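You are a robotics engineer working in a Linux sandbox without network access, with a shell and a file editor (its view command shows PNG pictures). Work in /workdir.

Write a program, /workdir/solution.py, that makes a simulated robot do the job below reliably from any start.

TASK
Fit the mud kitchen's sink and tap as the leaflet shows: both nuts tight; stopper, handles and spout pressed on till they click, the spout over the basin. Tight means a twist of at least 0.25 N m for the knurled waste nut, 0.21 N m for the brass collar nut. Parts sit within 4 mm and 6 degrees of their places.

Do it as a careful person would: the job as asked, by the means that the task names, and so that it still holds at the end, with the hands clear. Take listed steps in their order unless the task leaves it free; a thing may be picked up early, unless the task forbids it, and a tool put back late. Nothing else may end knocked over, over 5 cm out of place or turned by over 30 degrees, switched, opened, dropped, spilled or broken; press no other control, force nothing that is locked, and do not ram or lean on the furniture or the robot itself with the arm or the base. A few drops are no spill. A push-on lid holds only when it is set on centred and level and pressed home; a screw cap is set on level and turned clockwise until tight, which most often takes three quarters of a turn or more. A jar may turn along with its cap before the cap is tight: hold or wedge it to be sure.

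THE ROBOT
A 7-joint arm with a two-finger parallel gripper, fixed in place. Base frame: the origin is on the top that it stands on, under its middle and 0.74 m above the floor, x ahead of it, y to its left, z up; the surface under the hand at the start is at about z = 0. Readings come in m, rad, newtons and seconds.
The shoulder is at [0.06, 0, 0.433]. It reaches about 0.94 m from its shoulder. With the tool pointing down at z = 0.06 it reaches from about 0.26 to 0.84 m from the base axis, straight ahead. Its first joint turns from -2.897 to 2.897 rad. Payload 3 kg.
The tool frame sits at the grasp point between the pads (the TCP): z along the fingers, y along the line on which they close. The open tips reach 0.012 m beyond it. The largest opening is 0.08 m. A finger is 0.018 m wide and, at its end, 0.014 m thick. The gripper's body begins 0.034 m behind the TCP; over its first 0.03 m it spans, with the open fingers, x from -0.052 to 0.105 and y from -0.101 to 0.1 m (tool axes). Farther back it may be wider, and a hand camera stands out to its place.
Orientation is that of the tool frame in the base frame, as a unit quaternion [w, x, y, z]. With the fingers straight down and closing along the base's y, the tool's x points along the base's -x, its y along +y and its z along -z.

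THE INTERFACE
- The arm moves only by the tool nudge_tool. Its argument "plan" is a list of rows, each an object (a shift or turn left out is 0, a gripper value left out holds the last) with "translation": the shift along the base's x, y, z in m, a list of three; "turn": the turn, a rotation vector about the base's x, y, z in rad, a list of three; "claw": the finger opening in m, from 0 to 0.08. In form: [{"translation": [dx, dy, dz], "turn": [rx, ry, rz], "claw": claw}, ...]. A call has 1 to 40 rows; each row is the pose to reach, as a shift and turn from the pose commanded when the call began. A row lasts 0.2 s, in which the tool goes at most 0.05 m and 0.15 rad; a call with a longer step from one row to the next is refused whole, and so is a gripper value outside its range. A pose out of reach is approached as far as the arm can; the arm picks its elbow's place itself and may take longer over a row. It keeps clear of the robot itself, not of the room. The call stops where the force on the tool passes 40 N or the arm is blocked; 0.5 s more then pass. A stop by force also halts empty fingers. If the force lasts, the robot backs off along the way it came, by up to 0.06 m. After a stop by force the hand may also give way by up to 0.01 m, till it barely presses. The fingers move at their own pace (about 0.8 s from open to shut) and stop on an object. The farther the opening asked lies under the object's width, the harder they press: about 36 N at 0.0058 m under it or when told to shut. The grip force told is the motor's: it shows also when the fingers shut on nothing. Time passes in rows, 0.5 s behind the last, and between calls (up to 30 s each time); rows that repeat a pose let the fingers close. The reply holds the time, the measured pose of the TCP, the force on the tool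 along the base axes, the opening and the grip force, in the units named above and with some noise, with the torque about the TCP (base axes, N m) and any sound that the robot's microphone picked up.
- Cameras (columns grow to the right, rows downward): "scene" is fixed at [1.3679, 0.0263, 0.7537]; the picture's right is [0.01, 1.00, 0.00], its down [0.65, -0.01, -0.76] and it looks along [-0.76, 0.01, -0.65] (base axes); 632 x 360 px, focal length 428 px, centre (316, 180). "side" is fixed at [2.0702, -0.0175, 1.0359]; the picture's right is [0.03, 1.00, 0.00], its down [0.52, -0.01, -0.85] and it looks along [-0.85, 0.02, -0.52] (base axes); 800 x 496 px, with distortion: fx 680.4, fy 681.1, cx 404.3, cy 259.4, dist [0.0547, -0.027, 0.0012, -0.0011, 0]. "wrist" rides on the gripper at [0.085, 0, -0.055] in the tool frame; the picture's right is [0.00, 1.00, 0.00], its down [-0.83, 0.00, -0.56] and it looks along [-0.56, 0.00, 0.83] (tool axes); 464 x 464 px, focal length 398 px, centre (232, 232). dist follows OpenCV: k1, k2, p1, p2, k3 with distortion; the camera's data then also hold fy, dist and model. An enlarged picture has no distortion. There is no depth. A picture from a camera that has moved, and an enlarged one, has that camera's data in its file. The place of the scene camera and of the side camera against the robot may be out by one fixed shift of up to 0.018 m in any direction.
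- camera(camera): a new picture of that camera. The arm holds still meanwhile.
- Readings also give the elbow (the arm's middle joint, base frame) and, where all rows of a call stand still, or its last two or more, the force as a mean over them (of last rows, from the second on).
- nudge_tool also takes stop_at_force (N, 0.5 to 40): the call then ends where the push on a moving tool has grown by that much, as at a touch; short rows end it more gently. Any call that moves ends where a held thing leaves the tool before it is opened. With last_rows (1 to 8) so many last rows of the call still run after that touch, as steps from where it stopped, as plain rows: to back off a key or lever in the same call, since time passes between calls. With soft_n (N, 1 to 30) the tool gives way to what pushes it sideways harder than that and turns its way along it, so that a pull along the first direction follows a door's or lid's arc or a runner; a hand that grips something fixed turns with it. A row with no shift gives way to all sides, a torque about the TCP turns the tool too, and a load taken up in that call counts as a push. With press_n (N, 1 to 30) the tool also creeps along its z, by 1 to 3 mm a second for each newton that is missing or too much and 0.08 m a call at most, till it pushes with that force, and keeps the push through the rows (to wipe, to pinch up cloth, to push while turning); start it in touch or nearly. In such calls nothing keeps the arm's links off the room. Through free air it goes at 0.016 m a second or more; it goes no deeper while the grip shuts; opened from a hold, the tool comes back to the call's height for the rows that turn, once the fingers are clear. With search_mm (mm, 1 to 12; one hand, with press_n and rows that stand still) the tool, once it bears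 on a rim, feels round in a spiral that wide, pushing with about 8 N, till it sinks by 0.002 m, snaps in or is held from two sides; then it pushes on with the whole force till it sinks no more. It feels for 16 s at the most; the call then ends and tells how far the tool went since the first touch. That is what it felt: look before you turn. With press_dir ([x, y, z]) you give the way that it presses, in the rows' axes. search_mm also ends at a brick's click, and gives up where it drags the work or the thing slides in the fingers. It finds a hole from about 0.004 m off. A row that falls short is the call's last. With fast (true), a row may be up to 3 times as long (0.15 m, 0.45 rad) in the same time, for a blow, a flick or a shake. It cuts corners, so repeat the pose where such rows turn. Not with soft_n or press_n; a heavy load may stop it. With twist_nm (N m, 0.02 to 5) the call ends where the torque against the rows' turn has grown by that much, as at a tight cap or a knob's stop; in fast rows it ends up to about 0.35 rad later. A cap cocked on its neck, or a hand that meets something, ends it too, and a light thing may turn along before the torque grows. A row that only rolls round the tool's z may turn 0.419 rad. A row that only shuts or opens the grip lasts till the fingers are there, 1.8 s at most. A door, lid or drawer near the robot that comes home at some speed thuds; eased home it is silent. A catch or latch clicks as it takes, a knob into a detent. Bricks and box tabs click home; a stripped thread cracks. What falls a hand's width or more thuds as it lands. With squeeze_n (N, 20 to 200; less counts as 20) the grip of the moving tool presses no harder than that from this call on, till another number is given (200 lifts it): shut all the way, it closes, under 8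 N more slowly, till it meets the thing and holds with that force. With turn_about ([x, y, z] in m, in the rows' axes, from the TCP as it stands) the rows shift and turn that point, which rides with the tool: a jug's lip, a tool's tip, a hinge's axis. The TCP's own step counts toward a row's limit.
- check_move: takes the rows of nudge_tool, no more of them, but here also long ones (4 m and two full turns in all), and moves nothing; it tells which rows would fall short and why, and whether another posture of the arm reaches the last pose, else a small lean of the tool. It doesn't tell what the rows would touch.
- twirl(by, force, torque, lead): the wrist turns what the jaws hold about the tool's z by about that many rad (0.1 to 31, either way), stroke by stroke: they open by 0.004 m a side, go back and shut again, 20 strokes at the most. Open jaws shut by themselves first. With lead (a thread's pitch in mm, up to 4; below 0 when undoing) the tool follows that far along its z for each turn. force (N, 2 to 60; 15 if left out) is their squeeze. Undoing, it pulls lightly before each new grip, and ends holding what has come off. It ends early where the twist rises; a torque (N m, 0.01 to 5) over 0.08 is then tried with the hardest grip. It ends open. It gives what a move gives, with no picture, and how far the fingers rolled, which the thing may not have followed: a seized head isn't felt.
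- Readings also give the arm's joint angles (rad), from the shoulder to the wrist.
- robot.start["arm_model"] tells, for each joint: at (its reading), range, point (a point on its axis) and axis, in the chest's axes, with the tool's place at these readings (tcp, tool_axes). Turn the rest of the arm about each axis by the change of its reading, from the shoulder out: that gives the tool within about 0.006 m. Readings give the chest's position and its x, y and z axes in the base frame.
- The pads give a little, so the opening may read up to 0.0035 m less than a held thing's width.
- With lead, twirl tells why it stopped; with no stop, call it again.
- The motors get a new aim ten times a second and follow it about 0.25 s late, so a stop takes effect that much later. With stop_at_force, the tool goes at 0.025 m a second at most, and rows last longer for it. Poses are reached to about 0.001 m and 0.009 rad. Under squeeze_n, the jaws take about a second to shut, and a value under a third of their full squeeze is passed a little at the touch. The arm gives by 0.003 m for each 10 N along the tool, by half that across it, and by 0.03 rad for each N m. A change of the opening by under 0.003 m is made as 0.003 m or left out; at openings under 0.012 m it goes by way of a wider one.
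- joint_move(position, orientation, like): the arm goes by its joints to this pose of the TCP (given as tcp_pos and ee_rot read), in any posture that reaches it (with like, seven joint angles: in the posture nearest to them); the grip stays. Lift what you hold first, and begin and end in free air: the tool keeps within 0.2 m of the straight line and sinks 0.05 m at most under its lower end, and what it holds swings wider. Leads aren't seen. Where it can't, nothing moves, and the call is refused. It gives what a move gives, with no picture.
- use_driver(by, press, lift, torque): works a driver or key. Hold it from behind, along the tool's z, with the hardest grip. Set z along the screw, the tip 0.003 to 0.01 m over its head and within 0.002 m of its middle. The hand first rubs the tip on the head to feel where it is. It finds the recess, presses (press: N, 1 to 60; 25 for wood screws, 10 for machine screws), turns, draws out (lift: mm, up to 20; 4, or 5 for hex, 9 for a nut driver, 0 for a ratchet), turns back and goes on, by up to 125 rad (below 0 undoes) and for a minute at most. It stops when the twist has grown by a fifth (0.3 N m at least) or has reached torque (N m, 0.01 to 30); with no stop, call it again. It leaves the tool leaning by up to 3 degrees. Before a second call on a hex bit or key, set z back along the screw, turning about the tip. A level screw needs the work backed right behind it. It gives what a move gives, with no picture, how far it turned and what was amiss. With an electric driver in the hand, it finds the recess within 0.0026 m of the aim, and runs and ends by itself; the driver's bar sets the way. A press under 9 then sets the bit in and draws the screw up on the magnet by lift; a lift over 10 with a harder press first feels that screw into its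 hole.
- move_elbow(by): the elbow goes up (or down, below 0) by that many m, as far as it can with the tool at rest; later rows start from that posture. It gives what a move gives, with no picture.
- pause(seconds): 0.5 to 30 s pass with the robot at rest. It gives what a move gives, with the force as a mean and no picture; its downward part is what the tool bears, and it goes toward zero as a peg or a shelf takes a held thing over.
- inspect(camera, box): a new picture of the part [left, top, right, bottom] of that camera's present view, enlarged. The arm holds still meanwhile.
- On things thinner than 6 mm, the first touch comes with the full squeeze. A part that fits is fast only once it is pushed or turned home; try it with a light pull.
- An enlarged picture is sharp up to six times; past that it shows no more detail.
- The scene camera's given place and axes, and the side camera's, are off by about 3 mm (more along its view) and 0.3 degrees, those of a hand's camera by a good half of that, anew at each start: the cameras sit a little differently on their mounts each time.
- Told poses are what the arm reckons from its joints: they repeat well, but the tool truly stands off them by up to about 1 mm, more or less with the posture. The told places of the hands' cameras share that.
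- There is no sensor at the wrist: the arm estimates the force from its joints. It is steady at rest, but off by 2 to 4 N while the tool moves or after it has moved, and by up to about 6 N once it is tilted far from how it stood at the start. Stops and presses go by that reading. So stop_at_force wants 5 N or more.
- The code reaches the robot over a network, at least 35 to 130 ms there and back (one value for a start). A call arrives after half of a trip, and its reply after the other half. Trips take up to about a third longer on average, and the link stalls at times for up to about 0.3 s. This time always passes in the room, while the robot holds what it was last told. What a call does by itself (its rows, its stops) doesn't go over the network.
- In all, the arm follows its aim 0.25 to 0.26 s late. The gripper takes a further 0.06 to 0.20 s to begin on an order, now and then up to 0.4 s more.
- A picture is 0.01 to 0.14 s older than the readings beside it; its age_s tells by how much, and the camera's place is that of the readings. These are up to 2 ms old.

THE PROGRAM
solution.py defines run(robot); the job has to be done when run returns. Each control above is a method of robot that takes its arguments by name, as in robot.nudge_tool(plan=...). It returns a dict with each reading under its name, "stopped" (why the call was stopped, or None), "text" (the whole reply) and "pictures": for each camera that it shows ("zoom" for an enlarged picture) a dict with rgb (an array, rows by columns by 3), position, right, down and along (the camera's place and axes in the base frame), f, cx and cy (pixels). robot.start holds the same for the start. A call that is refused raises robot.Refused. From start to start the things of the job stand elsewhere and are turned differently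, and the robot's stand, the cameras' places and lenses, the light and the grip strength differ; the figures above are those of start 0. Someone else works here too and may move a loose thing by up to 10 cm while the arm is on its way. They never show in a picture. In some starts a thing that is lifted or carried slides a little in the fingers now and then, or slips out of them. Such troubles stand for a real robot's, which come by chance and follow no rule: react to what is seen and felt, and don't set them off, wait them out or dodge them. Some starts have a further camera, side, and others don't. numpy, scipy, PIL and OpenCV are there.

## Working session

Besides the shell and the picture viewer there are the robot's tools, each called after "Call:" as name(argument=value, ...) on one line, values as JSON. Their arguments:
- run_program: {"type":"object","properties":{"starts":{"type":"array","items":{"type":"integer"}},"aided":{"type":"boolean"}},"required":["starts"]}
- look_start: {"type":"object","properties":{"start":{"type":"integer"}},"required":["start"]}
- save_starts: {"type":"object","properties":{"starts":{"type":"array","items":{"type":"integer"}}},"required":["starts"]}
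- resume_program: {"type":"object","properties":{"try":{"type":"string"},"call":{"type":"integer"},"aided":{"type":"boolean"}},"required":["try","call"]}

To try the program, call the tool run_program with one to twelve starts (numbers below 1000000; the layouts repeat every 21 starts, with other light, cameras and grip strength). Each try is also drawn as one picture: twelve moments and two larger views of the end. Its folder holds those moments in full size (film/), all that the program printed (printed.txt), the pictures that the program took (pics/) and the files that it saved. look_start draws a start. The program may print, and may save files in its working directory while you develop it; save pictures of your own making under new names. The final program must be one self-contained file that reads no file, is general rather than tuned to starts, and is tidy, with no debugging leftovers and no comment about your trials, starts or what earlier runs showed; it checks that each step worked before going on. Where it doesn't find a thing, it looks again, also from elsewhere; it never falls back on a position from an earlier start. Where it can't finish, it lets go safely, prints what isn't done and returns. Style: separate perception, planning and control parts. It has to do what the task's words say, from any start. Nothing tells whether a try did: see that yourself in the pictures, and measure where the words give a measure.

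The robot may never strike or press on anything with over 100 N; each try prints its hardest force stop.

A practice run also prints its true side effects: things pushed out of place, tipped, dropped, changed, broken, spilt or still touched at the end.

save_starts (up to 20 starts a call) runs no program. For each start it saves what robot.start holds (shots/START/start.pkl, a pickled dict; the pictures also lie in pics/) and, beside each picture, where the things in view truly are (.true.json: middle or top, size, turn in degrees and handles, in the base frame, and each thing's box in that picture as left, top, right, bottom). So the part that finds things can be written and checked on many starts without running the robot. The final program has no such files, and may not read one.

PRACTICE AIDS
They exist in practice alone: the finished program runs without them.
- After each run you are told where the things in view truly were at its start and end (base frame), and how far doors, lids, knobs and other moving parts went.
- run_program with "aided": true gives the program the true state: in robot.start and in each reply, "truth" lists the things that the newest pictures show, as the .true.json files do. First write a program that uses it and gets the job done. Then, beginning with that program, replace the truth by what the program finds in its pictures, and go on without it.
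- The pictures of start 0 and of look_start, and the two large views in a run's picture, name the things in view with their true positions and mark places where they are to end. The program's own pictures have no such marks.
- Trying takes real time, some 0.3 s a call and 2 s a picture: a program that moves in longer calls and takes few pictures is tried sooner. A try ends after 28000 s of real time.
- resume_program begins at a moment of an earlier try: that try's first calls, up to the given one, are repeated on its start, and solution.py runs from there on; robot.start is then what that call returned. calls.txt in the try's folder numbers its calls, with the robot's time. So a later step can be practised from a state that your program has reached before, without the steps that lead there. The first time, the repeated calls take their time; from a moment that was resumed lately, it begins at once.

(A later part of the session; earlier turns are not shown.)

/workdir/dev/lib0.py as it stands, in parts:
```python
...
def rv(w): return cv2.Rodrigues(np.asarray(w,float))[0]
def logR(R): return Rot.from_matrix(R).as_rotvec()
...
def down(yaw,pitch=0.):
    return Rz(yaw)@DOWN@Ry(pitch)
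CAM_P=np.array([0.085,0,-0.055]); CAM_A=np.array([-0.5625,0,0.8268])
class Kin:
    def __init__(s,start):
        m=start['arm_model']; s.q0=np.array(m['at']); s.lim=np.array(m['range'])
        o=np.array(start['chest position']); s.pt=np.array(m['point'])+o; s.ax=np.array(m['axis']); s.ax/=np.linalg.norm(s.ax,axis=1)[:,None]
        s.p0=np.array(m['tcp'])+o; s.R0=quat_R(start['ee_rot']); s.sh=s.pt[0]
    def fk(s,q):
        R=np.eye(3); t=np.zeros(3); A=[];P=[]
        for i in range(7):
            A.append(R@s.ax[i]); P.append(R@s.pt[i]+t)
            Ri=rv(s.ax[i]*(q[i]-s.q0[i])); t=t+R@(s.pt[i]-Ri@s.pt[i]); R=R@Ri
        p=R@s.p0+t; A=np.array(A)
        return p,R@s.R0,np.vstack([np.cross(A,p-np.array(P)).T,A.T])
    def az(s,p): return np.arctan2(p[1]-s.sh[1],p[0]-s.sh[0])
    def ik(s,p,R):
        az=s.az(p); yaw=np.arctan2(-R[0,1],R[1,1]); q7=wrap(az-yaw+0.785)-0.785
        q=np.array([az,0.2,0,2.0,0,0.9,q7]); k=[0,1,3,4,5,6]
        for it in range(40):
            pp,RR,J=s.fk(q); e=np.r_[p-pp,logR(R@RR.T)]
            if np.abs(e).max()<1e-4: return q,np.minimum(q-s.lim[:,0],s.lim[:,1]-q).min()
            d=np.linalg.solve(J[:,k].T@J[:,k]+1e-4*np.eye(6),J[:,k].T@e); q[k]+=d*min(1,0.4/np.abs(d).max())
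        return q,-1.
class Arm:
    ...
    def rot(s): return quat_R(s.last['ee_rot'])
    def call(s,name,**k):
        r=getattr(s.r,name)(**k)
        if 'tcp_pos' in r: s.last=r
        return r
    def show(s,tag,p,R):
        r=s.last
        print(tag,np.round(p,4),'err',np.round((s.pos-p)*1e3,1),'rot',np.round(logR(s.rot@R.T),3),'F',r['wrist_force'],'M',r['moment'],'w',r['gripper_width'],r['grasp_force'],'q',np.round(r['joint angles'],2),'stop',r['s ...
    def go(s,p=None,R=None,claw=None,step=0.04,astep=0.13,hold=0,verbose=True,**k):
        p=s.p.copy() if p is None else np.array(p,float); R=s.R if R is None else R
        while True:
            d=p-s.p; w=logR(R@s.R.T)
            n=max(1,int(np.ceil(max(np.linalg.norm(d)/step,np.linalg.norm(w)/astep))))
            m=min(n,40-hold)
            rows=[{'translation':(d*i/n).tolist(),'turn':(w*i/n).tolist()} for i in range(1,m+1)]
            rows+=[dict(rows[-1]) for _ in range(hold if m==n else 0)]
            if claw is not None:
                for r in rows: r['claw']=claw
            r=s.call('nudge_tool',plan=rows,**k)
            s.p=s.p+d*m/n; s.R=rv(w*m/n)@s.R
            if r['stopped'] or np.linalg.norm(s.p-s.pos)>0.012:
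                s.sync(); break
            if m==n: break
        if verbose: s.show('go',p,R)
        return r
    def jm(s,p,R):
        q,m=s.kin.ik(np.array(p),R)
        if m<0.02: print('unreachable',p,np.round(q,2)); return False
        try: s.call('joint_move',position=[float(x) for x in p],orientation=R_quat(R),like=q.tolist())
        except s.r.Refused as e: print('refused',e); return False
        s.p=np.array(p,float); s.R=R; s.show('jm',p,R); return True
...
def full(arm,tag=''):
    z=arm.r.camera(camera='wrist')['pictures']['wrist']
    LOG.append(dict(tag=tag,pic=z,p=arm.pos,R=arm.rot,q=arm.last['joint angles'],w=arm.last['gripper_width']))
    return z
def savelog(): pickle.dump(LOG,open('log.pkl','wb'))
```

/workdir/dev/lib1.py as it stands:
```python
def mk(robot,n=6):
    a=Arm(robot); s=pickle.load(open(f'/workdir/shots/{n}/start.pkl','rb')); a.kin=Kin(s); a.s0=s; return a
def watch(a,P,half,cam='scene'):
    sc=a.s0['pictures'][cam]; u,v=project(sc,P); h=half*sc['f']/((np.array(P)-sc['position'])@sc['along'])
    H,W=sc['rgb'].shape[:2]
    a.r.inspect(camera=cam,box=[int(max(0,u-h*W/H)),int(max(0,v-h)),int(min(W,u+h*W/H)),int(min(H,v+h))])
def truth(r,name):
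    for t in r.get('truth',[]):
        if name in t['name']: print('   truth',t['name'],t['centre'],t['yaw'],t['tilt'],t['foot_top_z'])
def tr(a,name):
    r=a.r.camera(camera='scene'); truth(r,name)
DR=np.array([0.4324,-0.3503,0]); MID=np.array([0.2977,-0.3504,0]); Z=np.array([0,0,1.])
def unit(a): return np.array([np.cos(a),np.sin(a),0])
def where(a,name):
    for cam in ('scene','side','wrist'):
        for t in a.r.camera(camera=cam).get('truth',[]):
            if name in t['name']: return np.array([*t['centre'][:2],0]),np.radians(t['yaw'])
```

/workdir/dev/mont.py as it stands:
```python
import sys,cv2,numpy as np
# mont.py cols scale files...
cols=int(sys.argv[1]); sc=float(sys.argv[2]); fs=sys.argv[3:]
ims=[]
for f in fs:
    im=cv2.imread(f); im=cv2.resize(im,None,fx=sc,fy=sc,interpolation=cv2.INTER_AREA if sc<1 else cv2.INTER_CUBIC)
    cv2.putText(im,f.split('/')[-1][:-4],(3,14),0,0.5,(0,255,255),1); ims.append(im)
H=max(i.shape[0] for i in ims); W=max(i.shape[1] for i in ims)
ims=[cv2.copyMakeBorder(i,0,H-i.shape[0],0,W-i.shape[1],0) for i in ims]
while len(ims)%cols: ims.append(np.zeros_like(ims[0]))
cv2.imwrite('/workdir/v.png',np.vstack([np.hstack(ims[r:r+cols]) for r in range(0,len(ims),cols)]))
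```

View /workdir/v.png

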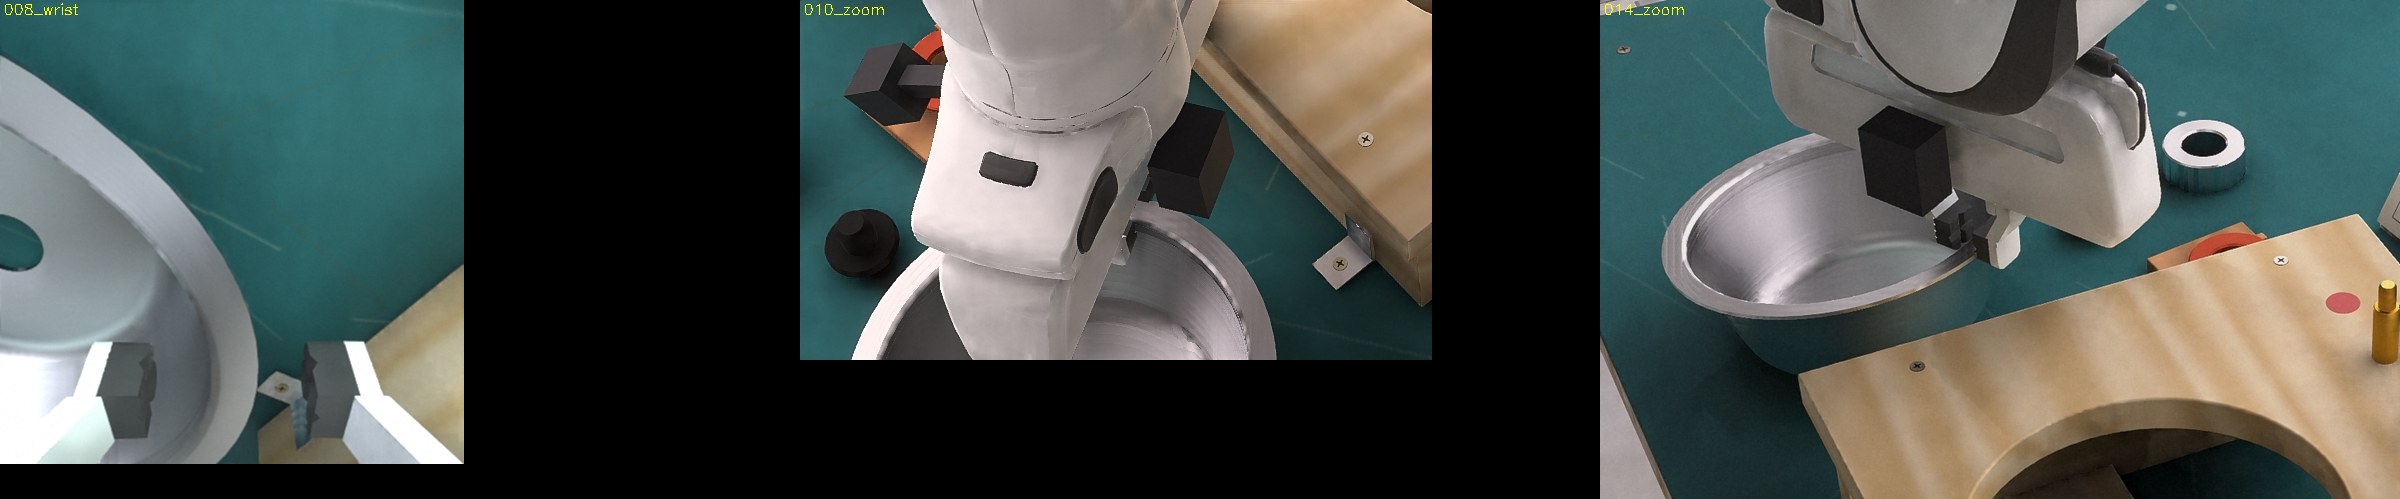

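```bash
cd /workdir/dev; cat > e1.py <<'E'
def run(robot):
    a=mk(robot)
    B=np.array([.474,-.6535,0]); first=True
    for th,depth,rr in ((14,12,.0845),(14,18,.0845),(14,27,.080),(30,16,.0845),(42,18,.0845),(0,27,.078)):
        print('----',th,depth)
        for i in range(3):
            az=a.kin.az(B); u=unit(az); g=B-u*rr+Z*0.060
            R=rv(np.cross(u,Z)*np.radians(th))@down(az+np.pi/2); z=R[:,2]
            if first: a.jm(g+Z*0.15,R); first=False
            a.go(g-z*0.03,R,claw=0.045,verbose=False); B2,_=where(a,'basin')
            if np.linalg.norm(B2-B)<0.002: break
            B=B2
        p=g+z*(depth-12)*1e-3
        a.go(p,step=0.01,hold=1,stop_at_force=8)
        a.go(claw=0.0,hold=5); tr(a,'basin')
        a.go(p+Z*0.035,step=0.005,hold=3); tr(a,'basin'); watch(a,g+Z*0.02,0.1,'side'); full(a,'held')
        r=a.call('pause',seconds=5); tr(a,'basin')
        a.go(p+Z*0.001,step=0.005,hold=1); a.go(claw=0.045,hold=3,verbose=False); a.go(g-z*0.03,step=0.01,verbose=False)
        B,_=where(a,'basin')
    savelog()
E
cat lib0.py lib1.py e1.py > ../solution.py
```

```text
(no output)
```

Call:
run_program(starts=[6], aided=true)

```text
start 6: the program ran to its end; ended at 105 s after 91 calls; force stops 7, the hardest at 58 N; side effects: none; picture: runs/009_start6/film.png
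truly, at the start (base frame, m): small steel basin middle [0.474, -0.654, 0.031], turned 86.0 degrees; red waste seal middle [0.289, -0.59, 0.018], turned 98.0 degrees; black tap gasket middle [0.292, -0.055, 0.023], turned 82.0 degrees; chrome tap bridge middle [0.396, 0.01, 0.01], turned 95.0 degrees; knurled waste nut middle [0.259, -0.696, 0.009], turned 88.0 degrees; black sink stopper middle [0.333, -0.673, 0.015], turned 124.0 degrees; brass collar nut middle [0.517, -0.129, 0.007], turned 101.0 degrees; red tap handle middle [0.483, -0.052, 0.013], turned 47.0 degrees; blue tap handle middle [0.524, 0.028, 0.013], turned 120.0 degrees; swan neck spout middle [0.252, 0.01, 0.069], turned -8.0 degrees; leaflet middle [0.065, -0.417, 0.133], turned 100.0 degrees; ribbed seal rest middle [0.289, -0.59, 0.008], turned 98.0 degrees
truly, at the end (base frame, m): small steel basin middle [0.482, -0.661, 0.031], turned 88.0 degrees; red waste seal middle [0.289, -0.59, 0.018], turned 98.0 degrees; black tap gasket middle [0.292, -0.055, 0.023], turned 82.0 degrees; chrome tap bridge middle [0.396, 0.01, 0.01], turned 95.0 degrees; knurled waste nut middle [0.259, -0.696, 0.009], turned 88.0 degrees; black sink stopper middle [0.333, -0.673, 0.015], turned 124.0 degrees; brass collar nut middle [0.517, -0.129, 0.007], turned 101.0 degrees; red tap handle middle [0.483, -0.052, 0.013], turned 47.0 degrees; blue tap handle middle [0.524, 0.028, 0.013], turned 120.0 degrees; swan neck spout middle [0.252, 0.01, 0.069], turned -8.0 degrees; ribbed seal rest middle [0.289, -0.59, 0.008], turned 98.0 degrees; leaflet middle [0.065, -0.417, 0.133], turned 100.0 degrees
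 58 N']
   truth small steel basin [0.475, -0.656, 0.031] 86.0 0 [0.0, 0.061]
go [ 0.432  -0.588   0.0905] err [-0.5  0.4 -0.1] rot [-0.002 -0.001  0.   ] F [1.9, 1.6, 0.6] M [-0.28, 0.12, 0.03] w 0.0 24.0 q [-1.02  0.9   0.01  1.75 -0.08  0.2  -1.5 ] stop None ['mean force: [1.94, 1.59, 0.49]', 'stops so far: 6, the hardest at 58 N']
   truth small steel basin [0.475, -0.656, 0.031] 86.0 0 [0.0, 0.061]
   truth small steel basin [0.475, -0.656, 0.031] 86.0 0 [0.0, 0.061]
go [ 0.432  -0.588   0.0565] err [-0.9  0.7 30.4] rot [ 0.003  0.003 -0.   ] F [2.9, 1.4, 1.0] M [-0.14, 0.19, 0.02] w 0.0 0.0 q [-1.02  0.91  0.01  1.74 -0.08  0.21 -1.5 ] stop stopped in row 3: the force on the tool passed its limit at 40 N (the readings are from after the stop); the commanded pose is now the measured one ['stops so far: 7, the hardest at 58 N', 'stopped in row 3: the force on the tool passed its limit at 40 N (the readings are from after the stop); the commanded pose is now the measured one']
---- 0 27
go [ 0.4333 -0.5901  0.045 ] err [-0.2  0.3 14.5] rot [ 0.004 -0.001  0.005] F [1.6, 0.7, 0.9] M [-0.2, 0.08, 0.08] w 0.0444 0.0 q [-1.05  1.03  0.05  1.46 -0.07  0.65 -1.54] stop stopped in row 5: the force on the tool changed by as much as was asked; the commanded pose now lies on the row's line, as far along as the tool got ['stops so far: 7, the hardest at 58 N', "stopped in row 5: the force on the tool changed by as much as was asked; the commanded pose now lies on the row's line, as far along as the tool got"]
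go [ 0.4331 -0.5898  0.0595] err [ 0.6 -1.2  1.6] rot [-0.015 -0.013 -0.012] F [0.5, 1.8, 3.1] M [-0.65, -0.19, -0.17] w 0.0166 30.6 q [-1.05  1.03  0.05  1.48 -0.06  0.62 -1.53] stop None ['mean force: [0.53, 1.68, 2.48]', 'stops so far: 7, the hardest at 58 N']
   truth small steel basin [0.479, -0.658, 0.031] 88.0 0 [0.0, 0.062]
go [ 0.4333 -0.5901  0.08  ] err [ 0.9 -1.   0.9] rot [-0.011 -0.012 -0.008] F [1.7, 1.4, 1.4] M [-0.46, -0.17, 0.07] w 0.0144 30.7 q [-1.05  0.98  0.05  1.5  -0.06  0.65 -1.54] stop None ['mean force: [1.76, 1.43, 1.29]', 'stops so far: 7, the hardest at 58 N']
   truth small steel basin [0.478, -0.654, 0.039] 88.0 8 [-0.009, 0.086]
   truth small steel basin [0.478, -0.654, 0.039] 88.0 8 [-0.009, 0.086]
go [ 0.4333 -0.5901  0.046 ] err [ 1.9 -3.2 16.5] rot [-0.021 -0.014 -0.008] F [-4.9, 10.7, 32.3] M [-0.5, 0.12, 0.14] w 0.0155 30.9 q [-1.05  1.03  0.05  1.47 -0.06  0.62 -1.53] stop None ['stops so far: 7, the hardest at 58 N']
```

```bash
cd /workdir; d=$(ls -d runs/* | tail -1); sed -E 's/ q \[[^]]*\]//; s/rot \[[^]]*\]//' $d/printed.txt | cut -c1-200;  python3 dev/mont.py 3 0.9 $(ls $d/pics/*zoom.png)
```

```text
---- 14 12
jm [ 0.4288 -0.5821  0.21  ] err [ 0.2 -0.6 -0.7]  F [2.0, 1.5, 0.8] M [-0.1, 0.21, 0.04] w 0.0799 0.0 stop None []
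go [ 0.4288 -0.5821  0.06  ] err [-2.7  4.2 22.5]  F [1.7, 1.5, 1.6] M [-0.19, 0.09, -0.02] w 0.0451 0.1 stop stopped in row 2: the force on the tool changed by as much as was asked; the commanded pos
go [ 0.4261 -0.5779  0.0825] err [-0.6  0.5  0.2]  F [2.5, 0.1, 0.7] M [-0.07, 0.13, -0.08] w 0.0 18.5 stop None ['mean force: [2.14, 0.49, 0.73]']
   truth small steel basin [0.474, -0.654, 0.031] 86.0 0 [0.0, 0.061]
go [ 0.4288 -0.5821  0.095 ] err [ 0.2  0.6 -0.6]  F [2.2, 1.8, -0.8] M [-0.25, 0.03, 0.0] w 0.0 18.7 stop None ['mean force: [2.28, 1.63, -0.81]']
   truth small steel basin [0.474, -0.654, 0.031] 86.0 0 [0.0, 0.061]
   truth small steel basin [0.474, -0.654, 0.031] 86.0 0 [0.0, 0.061]
go [ 0.4288 -0.5821  0.061 ] err [-1.2  1.2 14.8]  F [-3.3, 9.2, 30.1] M [1.98, 1.78, -0.02] w 0.0 18.2 stop None []
---- 14 18
go [ 0.4296 -0.5838  0.0542] err [-2.4  3.8 30.6]  F [2.4, 0.6, 1.8] M [-0.28, 0.28, 0.06] w 0.0448 0.1 stop stopped in row 1: the force on the tool changed by as much as was asked; the commanded pose
go [ 0.4272 -0.58    0.0848] err [-0.1  0.   0.3]  F [1.6, 0.5, 2.0] M [-0.21, 0.27, 0.08] w 0.0 22.3 stop None ['mean force: [1.73, 0.39, 2.1]']
   truth small steel basin [0.474, -0.654, 0.031] 86.0 0 [0.0, 0.061]
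go [ 0.4296 -0.5838  0.0892] err [-0.4  0.4 -0.3]  F [1.8, 0.9, 0.4] M [-0.14, 0.16, -0.03] w 0.0 22.5 stop None ['mean force: [1.79, 0.91, 0.4]']
   truth small steel basin [0.474, -0.654, 0.031] 86.0 0 [0.0, 0.061]
   truth small steel basin [0.474, -0.654, 0.031] 86.0 0 [0.0, 0.061]
go [ 0.4296 -0.5838  0.0552] err [-1.3  1.6 20.5]  F [1.5, 0.7, 1.6] M [-0.02, 0.08, 0.06] w 0.0 0.1 stop stopped in row 8: the force on the tool passed its limit at 41 N (the readings are from after 
---- 14 27
go [ 0.4332 -0.5895  0.0454] err [-4.4  7.8 38.6]  F [2.1, 1.1, 2.3] M [0.03, 0.09, -0.06] w 0.0448 0.0 stop stopped in row 2: the force on the tool changed by as much as was asked; the commanded pose
go [ 0.4288 -0.5817  0.084 ] err [-0.5 -0.2  0.5]  F [1.6, 0.4, 0.1] M [0.02, -0.03, -0.04] w 0.0 22.3 stop None ['mean force: [1.51, 0.3, 0.7]', 'stops so far: 1, the hardest at 41 N']
   truth small steel basin [0.474, -0.654, 0.031] 86.0 0 [0.0, 0.061]
go [ 0.4332 -0.5895  0.0804] err [-0.2  0.2  2.8]  F [-0.8, 5.1, 7.5] M [0.21, 0.33, 0.08] w 0.0 21.9 stop None ['mean force: [-0.8, 5.19, 7.45]', 'stops so far: 1, the hardest at 41 N']
   truth small steel basin [0.474, -0.654, 0.031] 86.0 0 [0.0, 0.061]
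   truth small steel basin [0.474, -0.654, 0.031] 86.0 0 [0.0, 0.061]
go [ 0.4332 -0.5895  0.0464] err [-0.3  0.8 29.5]  F [1.9, 0.6, 2.4] M [-0.22, 0.1, -0.04] w 0.0 0.1 stop stopped in row 6: the force on the tool passed its limit at 50 N (the readings are from after 
---- 30 16
go [ 0.4309 -0.5863  0.0565] err [-5.2  8.  31. ]  F [1.9, 0.6, 1.4] M [0.04, 0.19, 0.07] w 0.0448 0.1 stop stopped in row 1: the force on the tool passed its limit at 40 N (the readings are from afte
go [ 0.4257 -0.5783  0.0875] err [-0.1  0.1 -0.1]  F [1.8, 0.7, 1.3] M [0.05, 0.2, 0.06] w 0.0 18.6 stop None ['mean force: [1.8, 0.7, 1.39]', 'stops so far: 4, the hardest at 55 N']
   truth small steel basin [0.475, -0.656, 0.031] 86.0 0 [0.0, 0.061]
go [ 0.4309 -0.5863  0.0915] err [-0.3 -0.4 -0.2]  F [1.4, 2.4, 0.8] M [-0.35, 0.1, -0.06] w 0.0 18.9 stop None ['mean force: [1.47, 2.31, 0.8]', 'stops so far: 4, the hardest at 55 N']
   truth small steel basin [0.475, -0.656, 0.031] 86.0 0 [0.0, 0.061]
   truth small steel basin [0.475, -0.656, 0.031] 86.0 0 [0.0, 0.061]
go [ 0.4309 -0.5863  0.0575] err [-1.7  0.8 20. ]  F [1.4, 1.1, 1.7] M [-0.16, 0.05, 0.01] w 0.0 0.0 stop stopped in row 8: the force on the tool passed its limit at 45 N (the readings are from after 
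---- 42 18
go [ 0.432  -0.588   0.0555] err [-10.1  16.3  31.5]  F [2.1, 1.5, 0.9] M [-0.14, 0.26, -0.07] w 0.0444 0.0 stop stopped in row 1: the force on the tool changed by as much as was asked; the commanded 
go [ 0.4219 -0.5717  0.087 ] err [-0.1 -0.1  0. ]  F [2.0, 1.5, 0.7] M [-0.13, 0.26, -0.06] w 0.0 24.5 stop None ['mean force: [2.05, 1.5, 0.82]', 'stops so far: 6, the hardest at 58 N']
   truth small steel basin [0.475, -0.656, 0.031] 86.0 0 [0.0, 0.061]
go [ 0.432  -0.588   0.0905] err [-0.5  0.4 -0.1]  F [1.9, 1.6, 0.6] M [-0.28, 0.12, 0.03] w 0.0 24.0 stop None ['mean force: [1.94, 1.59, 0.49]', 'stops so far: 6, the hardest at 58 N']
   truth small steel basin [0.475, -0.656, 0.031] 86.0 0 [0.0, 0.061]
   truth small steel basin [0.475, -0.656, 0.031] 86.0 0 [0.0, 0.061]
go [ 0.432  -0.588   0.0565] err [-0.9  0.7 30.4]  F [2.9, 1.4, 1.0] M [-0.14, 0.19, 0.02] w 0.0 0.0 stop stopped in row 3: the force on the tool passed its limit at 40 N (the readings are from after 
---- 0 27
go [ 0.4333 -0.5901  0.045 ] err [-0.2  0.3 14.5]  F [1.6, 0.7, 0.9] M [-0.2, 0.08, 0.08] w 0.0444 0.0 stop stopped in row 5: the force on the tool changed by as much as was asked; the commanded pose 
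go [ 0.4331 -0.5898  0.0595] err [ 0.6 -1.2  1.6]  F [0.5, 1.8, 3.1] M [-0.65, -0.19, -0.17] w 0.0166 30.6 stop None ['mean force: [0.53, 1.68, 2.48]', 'stops so far: 7, the hardest at 58 N']
   truth small steel basin [0.479, -0.658, 0.031] 88.0 0 [0.0, 0.062]
go [ 0.4333 -0.5901  0.08  ] err [ 0.9 -1.   0.9]  F [1.7, 1.4, 1.4] M [-0.46, -0.17, 0.07] w 0.0144 30.7 stop None ['mean force: [1.76, 1.43, 1.29]', 'stops so far: 7, the hardest at 58 N']
   truth small steel basin [0.478, -0.654, 0.039] 88.0 8 [-0.009, 0.086]
   truth small steel basin [0.478, -0.654, 0.039] 88.0 8 [-0.009, 0.086]
go [ 0.4333 -0.5901  0.046 ] err [ 1.9 -3.2 16.5]  F [-4.9, 10.7, 32.3] M [-0.5, 0.12, 0.14] w 0.0155 30.9 stop None ['stops so far: 7, the hardest at 58 N']
```

View /workdir/v.png

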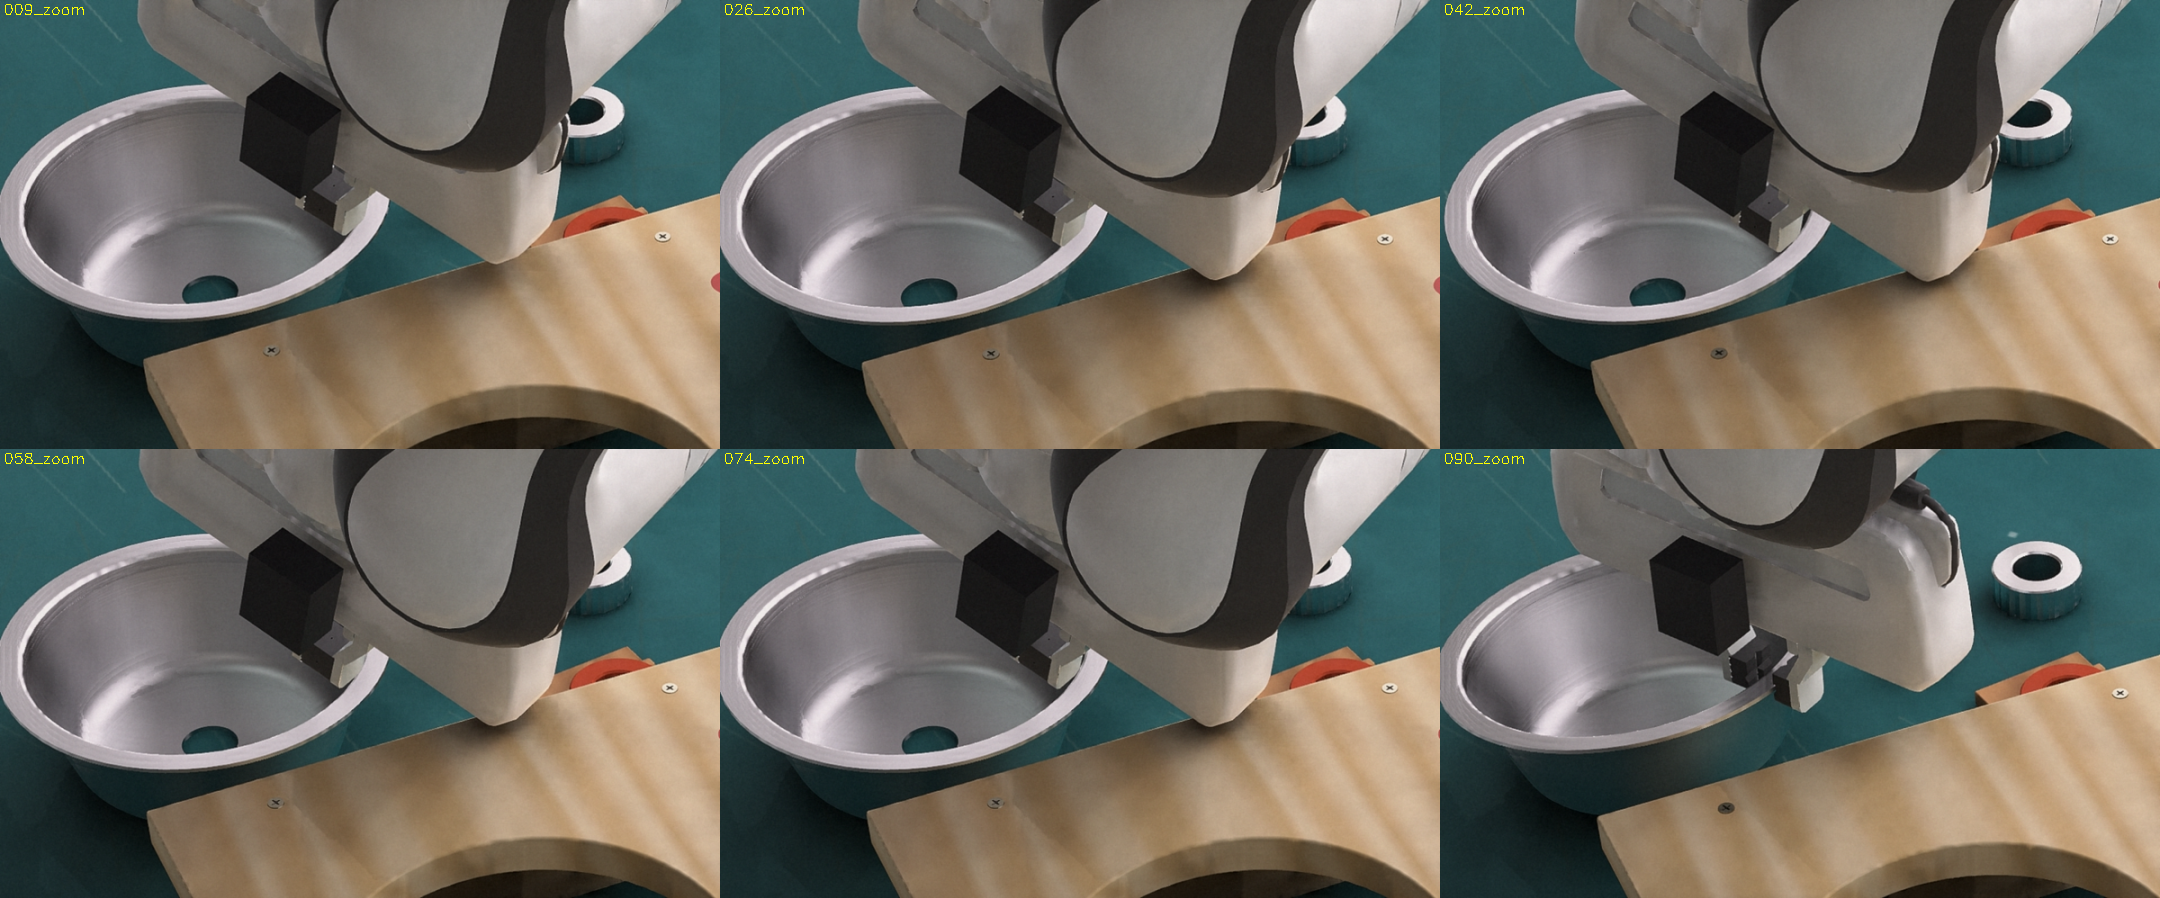

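```bash
cd /workdir/dev; python3 - <<'E'
import re
s=open('lib0.py').read()
a=s.index("        print(tag,np.round(p,4),'err'"); b=s.index("    def go(s")
s=s[:a]+'''        extra=[l[:110] for l in r['text'].split('\\n') if l.split(':')[0] not in ('clock','tcp_pos','ee_rot','wrist_force','moment','gripper_width','grasp_force','joint angles','elbow','chest position','chest axes',"joints allow a turn about the tool's z of",'mean force','stops so far')]
        say(tag,np.round(s.pos*1e3,1),'e',np.round((s.pos-p)*1e3,1),'r',np.round(logR(s.rot@R.T)*1e3).astype(int),'F',r['wrist_force'],'M',r['moment'],'w',r['gripper_width'],r['grasp_force'],*extra)
'''+s[b:]
s=s.replace("class Kin:","def say(*a):\n    with open('say.txt','a') as f: print(*a,file=f)\nclass Kin:")
open('lib0.py','w').write(s)
s=open('lib1.py').read().replace("print(","say(")
open('lib1.py','w').write(s)
E
cat > e1.py <<'E'
def run(robot):
    a=mk(robot)
    B=np.array([.474,-.6535,0]); first=True
    for th,depth,rr in ((0,13,.083),(14,10,.0845),(14,16,.0845),(14,27,.080),(30,16,.0845)):
        say('----',th,depth)
        for i in range(3):
            az=0.; u=unit(az); g=B-u*rr+Z*0.060
            R=rv(np.cross(u,Z)*np.radians(th))@down(az+np.pi/2); z=R[:,2]
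            if first: a.jm(g+Z*0.15,R); first=False
            a.go(g-z*0.03,R,claw=0.045,verbose=False); B2,_=where(a,'basin')
            if np.linalg.norm(B2-B)<0.002: break
            B=B2
        p=g+z*(depth-12)*1e-3
        a.go(p,step=0.01,hold=1,stop_at_force=8)
        a.go(claw=0.0,hold=5); tr(a,'basin')
        a.go(p+Z*0.055,step=0.005,hold=3); tr(a,'basin'); watch(a,g+Z*0.04,0.1,'scene'); full(a,'held')
        r=a.call('pause',seconds=8); tr(a,'basin')
        a.go(p+Z*0.001,step=0.005,hold=1,stop_at_force=10,verbose=False); a.go(claw=0.045,hold=3,verbose=False); a.go(g-z*0.03,step=0.01,verbose=False)
        B,_=where(a,'basin')
    savelog()
E
cat lib0.py lib1.py e1.py > ../solution.py
cat > /workdir/dev/last.sh <<'E'
cd /workdir; d=$(ls -d runs/* | tail -1); cut -c1-230 $d/say.txt
E
```

```text
(no output)
```

Call:
run_program(starts=[6], aided=true)

```text
start 6: the program ran to its end; ended at 124 s after 76 calls; force stops 0; side effects: none; picture: runs/010_start6/film.png
truly, at the start (base frame, m): small steel basin middle [0.474, -0.654, 0.031], turned 86.0 degrees; red waste seal middle [0.289, -0.59, 0.018], turned 98.0 degrees; black tap gasket middle [0.292, -0.055, 0.023], turned 82.0 degrees; chrome tap bridge middle [0.396, 0.01, 0.01], turned 95.0 degrees; knurled waste nut middle [0.259, -0.696, 0.009], turned 88.0 degrees; black sink stopper middle [0.333, -0.673, 0.015], turned 124.0 degrees; brass collar nut middle [0.517, -0.129, 0.007], turned 101.0 degrees; red tap handle middle [0.483, -0.052, 0.013], turned 47.0 degrees; blue tap handle middle [0.524, 0.028, 0.013], turned 120.0 degrees; swan neck spout middle [0.252, 0.01, 0.069], turned -8.0 degrees; leaflet middle [0.065, -0.417, 0.133], turned 100.0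 degrees; ribbed seal rest middle [0.289, -0.59, 0.008], turned 98.0 degrees
truly, at the end (base frame, m): small steel basin middle [0.464, -0.666, 0.031], turned 79.0 degrees; red waste seal middle [0.289, -0.59, 0.018], turned 98.0 degrees; black tap gasket middle [0.292, -0.055, 0.023], turned 82.0 degrees; chrome tap bridge middle [0.396, 0.01, 0.01], turned 95.0 degrees; knurled waste nut middle [0.259, -0.696, 0.009], turned 88.0 degrees; black sink stopper middle [0.328, -0.726, 0.015], turned 120.0 degrees; brass collar nut middle [0.517, -0.129, 0.007], turned 101.0 degrees; red tap handle middle [0.483, -0.052, 0.013], turned 47.0 degrees; blue tap handle middle [0.524, 0.028, 0.013], turned 120.0 degrees; swan neck spout middle [0.252, 0.01, 0.069], turned -8.0 degrees; ribbed seal rest middle [0.289, -0.59, 0.008], turned 98.0 degrees; leaflet middle [0.065, -0.417, 0.133], turned 100.0 degrees
```

```bash
cd /workdir; sh dev/last.sh; d=$(ls -d runs/* | tail -1); python3 dev/mont.py 5 0.7 $(ls $d/pics/*wrist.png | grep -v /000)
```

```text
---- 0 13
jm [ 391.7 -654.   210. ] e [ 0.7 -0.5  0. ] r [ 6  3 -3] F [0.4, 1.8, 2.1] M [-0.17, -0.08, 0.12] w 0.0799 0.0
go [ 391.2 -653.3   58.6] e [ 0.2  0.2 -0.4] r [ 0 -3 -3] F [1.1, 1.2, 1.9] M [-0.22, 0.02, 0.0] w 0.0451 0.1
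go [ 391.1 -653.5   59.2] e [0.1 0.  0.2] r [ -3 -14   1] F [0.7, 0.8, 2.7] M [-0.2, -0.47, 0.12] w 0.0189 30.9
   truth small steel basin [0.473, -0.656, 0.031] 85.0 0 [0.0, 0.061]
go [ 391.3 -653.7  113.9] e [ 0.3 -0.2 -0.1] r [ 0 -6  0] F [1.6, 1.7, 1.6] M [-0.22, -0.03, -0.03] w 0.0144 31.1
   truth small steel basin [0.456, -0.656, 0.052] 83.0 23 [-0.012, 0.117]
   truth small steel basin [0.457, -0.656, 0.052] 83.0 23 [-0.012, 0.117]
---- 14 10
go [ 389.1 -660.4   61.8] e [ 0.1 -0.4 -0.1] r [-5  2  4] F [1.4, 1.8, 2.2] M [-0.22, 0.17, 0.08] w 0.0451 0.1
go [ 389.2 -660.5   62.1] e [ 0.2 -0.5  0.2] r [-8 -4  6] F [1.4, 2.0, 2.4] M [-0.3, -0.03, 0.13] w 0.0133 30.4
   truth small steel basin [0.472, -0.663, 0.031] 79.0 0 [0.0, 0.061]
go [ 388.9 -660.2  117.1] e [-0.1 -0.2  0.2] r [-5  2  2] F [0.1, 1.3, -1.2] M [-0.24, 0.1, -0.24] w 0.0118 31.0
   truth small steel basin [0.453, -0.664, 0.053] 80.0 25 [-0.02, 0.126]
   truth small steel basin [0.453, -0.664, 0.053] 80.0 25 [-0.02, 0.126]
---- 14 16
go [ 387.5 -663.7   56.3] e [0.  0.3 0.2] r [0 3 3] F [1.2, 0.8, 3.3] M [-0.11, 0.27, 0.01] w 0.0451 0.0
go [ 387.7 -663.9   56.9] e [0.2 0.1 0.8] r [ -1 -11   4] F [1.2, 0.4, 3.7] M [0.02, -0.27, 0.01] w 0.0137 31.2
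   truth small steel basin [0.469, -0.664, 0.031] 79.0 0 [0.0, 0.062]
go [ 387.5 -664.2  110.5] e [ 0.  -0.2 -0.6] r [ 0 -2  3] F [0.7, 0.7, 1.2] M [-0.12, 0.28, -0.17] w 0.0122 31.2
   truth small steel basin [0.455, -0.664, 0.057] 80.0 20 [-0.008, 0.122]
   truth small steel basin [0.45, -0.664, 0.053] 80.0 25 [-0.02, 0.126]
---- 14 27
go [ 392.9 -664.9   45.3] e [ 0.3  0.1 -0.1] r [4 2 3] F [0.8, 1.0, 1.4] M [-0.26, 0.04, 0.06] w 0.0455 0.0
go [ 393.7 -665.6   47.4] e [ 1.1 -0.6  2. ] r [  1 -15   6] F [1.0, 2.1, 3.0] M [-0.24, -0.6, 0.1] w 0.0044 30.8
   truth small steel basin [0.467, -0.665, 0.031] 79.0 1 [-0.001, 0.063]
go [ 392.9 -665.1  100.2] e [ 0.3 -0.1 -0.2] r [4 5 3] F [1.6, 0.5, -1.9] M [0.0, 0.22, 0.12] w 0.0037 31.5
   truth small steel basin [0.465, -0.665, 0.078] 79.0 5 [0.038, 0.118]
   truth small steel basin [0.465, -0.665, 0.078] 79.0 5 [0.038, 0.118]
---- 30 16
go [ 382.1 -667.    56.8] e [-0.4  0.   0.3] r [-2  1  2] F [1.7, 0.0, 0.6] M [0.05, 0.2, 0.0] w 0.0448 0.0
go [ 382.2 -667.2   57.2] e [-0.3 -0.2  0.7] r [-1 -4  0] F [3.0, -0.7, 2.9] M [0.02, 0.1, -0.06] w 0.0126 30.4
   truth small steel basin [0.464, -0.667, 0.031] 79.0 0 [0.0, 0.061]
go [ 382.  -667.1  111. ] e [-0.5 -0.1 -0.5] r [-2  1  2] F [1.3, 1.0, -1.1] M [-0.18, 0.26, -0.06] w 0.01 30.8
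   truth small steel basin [0.446, -0.668, 0.052] 79.0 24 [-0.02, 0.124]
   truth small steel basin [0.446, -0.668, 0.052] 79.0 24 [-0.02, 0.124]
```

View /workdir/v.png

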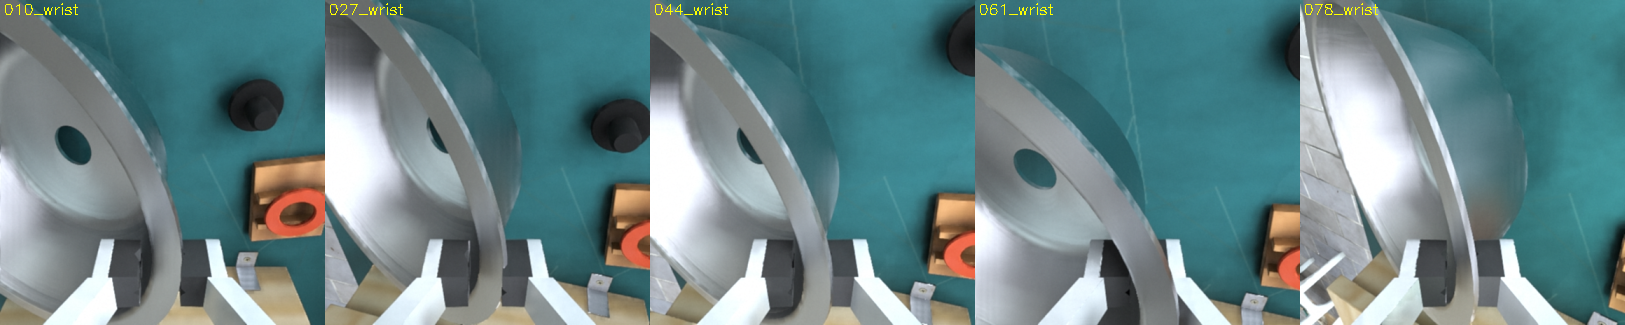

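```bash
cd /workdir/dev; cat >> lib1.py <<'E'
def thing(a,name):
    for cam in ('scene','side','wrist'):
        for t in a.r.camera(camera=cam).get('truth',[]):
            if name in t['name']: return t
def tiltR(az,th): return rv(np.cross(unit(az),Z)*np.radians(th))@down(az+np.pi/2)
E
cat > e1.py <<'E'
def run(robot):
    a=mk(robot)
    B=np.array([.474,-.6535,0]); first=True
    th,depth,rr=14,26,.080
    for i in range(3):
        az=0.; u=unit(az); g=B-u*rr+Z*0.060
        R=tiltR(az,th); z=R[:,2]
        if first: a.jm(g+Z*0.15,R); first=False
        a.go(g-z*0.03,R,claw=0.045,verbose=False); B2,_=where(a,'basin')
        if np.linalg.norm(B2-B)<0.002: break
        B=B2
    p=g+z*(depth-12)*1e-3
    a.go(p,step=0.01,hold=1,stop_at_force=8); full(a,'pre')
    a.go(claw=0.0,hold=5); tr(a,'basin'); full(a,'shut')
    a.go(p+Z*0.17,step=0.02,hold=1); tr(a,'basin'); full(a,'lift')
    a.go(DR+[0,.075,.22],tiltR(-np.pi/2,19),hold=1); t=thing(a,'basin'); say(t)
    off=a.pos-np.array(t['centre']); say(off)
    a.go(DR+[off[0],off[1],.135],hold=1,step=0.02);  say(thing(a,'basin')); full(a,'hover')
    a.go(a.p-Z*0.035,step=0.005,stop_at_force=6); say(thing(a,'basin')); full(a,'down'); watch(a,DR+Z*.09,0.1)
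    a.go(claw=0.035,hold=4); say(thing(a,'basin')); full(a,'open'); watch(a,DR+Z*.09,0.1)
    savelog()
E
cat lib0.py lib1.py e1.py > ../solution.py
```

```text
(no output)
```

Call:
run_program(starts=[6], aided=true)

```text
start 6: the program ran to its end; ended at 22 s after 24 calls; force stops 0; side effects: sk bowl is still touched; picture: runs/011_start6/film.png
truly, at the start (base frame, m): small steel basin middle [0.474, -0.654, 0.031], turned 86.0 degrees; red waste seal middle [0.289, -0.59, 0.018], turned 98.0 degrees; black tap gasket middle [0.292, -0.055, 0.023], turned 82.0 degrees; chrome tap bridge middle [0.396, 0.01, 0.01], turned 95.0 degrees; knurled waste nut middle [0.259, -0.696, 0.009], turned 88.0 degrees; black sink stopper middle [0.333, -0.673, 0.015], turned 124.0 degrees; brass collar nut middle [0.517, -0.129, 0.007], turned 101.0 degrees; red tap handle middle [0.483, -0.052, 0.013], turned 47.0 degrees; blue tap handle middle [0.524, 0.028, 0.013], turned 120.0 degrees; swan neck spout middle [0.252, 0.01, 0.069], turned -8.0 degrees; leaflet middle [0.065, -0.417, 0.133], turned 100.0 degrees; ribbed seal rest middle [0.289, -0.59, 0.008], turned 98.0 degrees
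truly, at the end (base frame, m): small steel basin middle [0.434, -0.351, 0.079], turned -5.0 degrees; red waste seal middle [0.289, -0.59, 0.018], turned 98.0 degrees; black tap gasket middle [0.292, -0.055, 0.023], turned 82.0 degrees; chrome tap bridge middle [0.396, 0.01, 0.01], turned 95.0 degrees; knurled waste nut middle [0.259, -0.696, 0.009], turned 88.0 degrees; black sink stopper middle [0.333, -0.673, 0.015], turned 124.0 degrees; brass collar nut middle [0.517, -0.129, 0.007], turned 101.0 degrees; red tap handle middle [0.483, -0.052, 0.013], turned 47.0 degrees; blue tap handle middle [0.524, 0.028, 0.013], turned 120.0 degrees; swan neck spout middle [0.252, 0.01, 0.069], turned -8.0 degrees; tap parts board middle [0.274, -0.032, 0.015], turned 82.0 degrees; ribbed seal rest middle [0.289, -0.59, 0.008], turned 98.0 degrees; leaflet middle [0.065, -0.417, 0.133], turned 100.0 degrees
```

```bash
cd /workdir; sh dev/last.sh; d=$(ls -d runs/* | tail -1); tail -12 $d/calls.txt | tr '\n' ';'; python3 dev/mont.py 4 0.7 $(ls $d/pics/*wrist.png | grep -v /000) $d/pics/*zoom.png
```

```text
jm [ 394.4 -653.4  209.9] e [ 0.4  0.1 -0.1] r [3 1 0] F [1.5, 0.5, 1.2] M [-0.07, 0.15, 0.03] w 0.0799 0.0
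go [ 397.5 -653.2   46.8] e [0.1 0.3 0.4] r [ 3  1 -2] F [1.2, 1.2, 1.1] M [-0.22, 0.17, 0.09] w 0.0451 0.1
go [ 398.  -653.9   48.3] e [ 0.6 -0.4  1.9] r [  0 -17   3] F [1.5, 2.4, 3.3] M [-0.22, -0.34, 0.09] w 0.0056 31.3
   truth small steel basin [0.472, -0.655, 0.031] 85.0 1 [-0.001, 0.063]
go [ 397.5 -653.2  216.4] e [ 0.1  0.3 -0. ] r [ 3  3 -2] F [1.3, 0.6, -1.5] M [-0.07, 0.19, 0.01] w 0.0048 31.2
   truth small steel basin [0.47, -0.656, 0.193] 84.0 6 [0.154, 0.232]
go [ 431.8 -275.2  220.9] e [-0.6  0.1  0.9] r [ 2 -4 -1] F [1.5, 0.7, -0.7] M [0.04, 0.07, 0.06] w 0.0048 30.2
{'name': 'small steel basin', 'centre': [0.43, -0.349, 0.204], 'size': [0.182, 0.182, 0.061], 'yaw': -5.0, 'tilt': 1, 'foot_top_z': [0.171, 0.236]}
[0.0018 0.0738 0.0169]
go [ 434.  -276.2  134.7] e [-0.2  0.3 -0.3] r [ 2 -2  0] F [1.3, 0.5, -0.8] M [0.1, 0.06, 0.07] w 0.0048 30.9
{'name': 'small steel basin', 'centre': [0.432, -0.35, 0.117], 'size': [0.182, 0.182, 0.061], 'yaw': -5.0, 'tilt': 1, 'foot_top_z': [0.085, 0.15]}
go [ 434.  -276.2  111.1] e [-0.2  0.3 11.1] r [ 4 -2  0] F [2.3, 1.2, 0.8] M [-0.06, 0.06, 0.02] w 0.0048 30.6 stopped in row 7: the force on the tool changed by as much as was asked; the commanded pose now lies on the ro
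{'name': 'small steel basin', 'centre': [0.431, -0.35, 0.094], 'size': [0.182, 0.182, 0.061], 'yaw': -5.0, 'tilt': 1, 'foot_top_z': [0.061, 0.126]}
go [ 434.3 -282.   115.7] e [ 0.3 -5.8  4.6] r [-6 -2 -2] F [-0.9, -11.7, 11.4] M [-0.14, 0.12, 0.11] w 0.0326 0.2
{'name': 'small steel basin', 'centre': [0.434, -0.351, 0.079], 'size': [0.182, 0.182, 0.061], 'yaw': -5.0, 'tilt': 6, 'foot_top_z': [0.038, 0.12]}
13 16.1 s camera;14 17.9 s nudge_tool;15 17.9 s camera;16 18.0 s camera;17 20.0 s nudge_tool;18 20.1 s camera;19 20.1 s camera;20 20.2 s inspect;21 22.2 s nudge_tool;22 22.2 s camera;23 22.3 s camera;24 22.3 s inspect;
```

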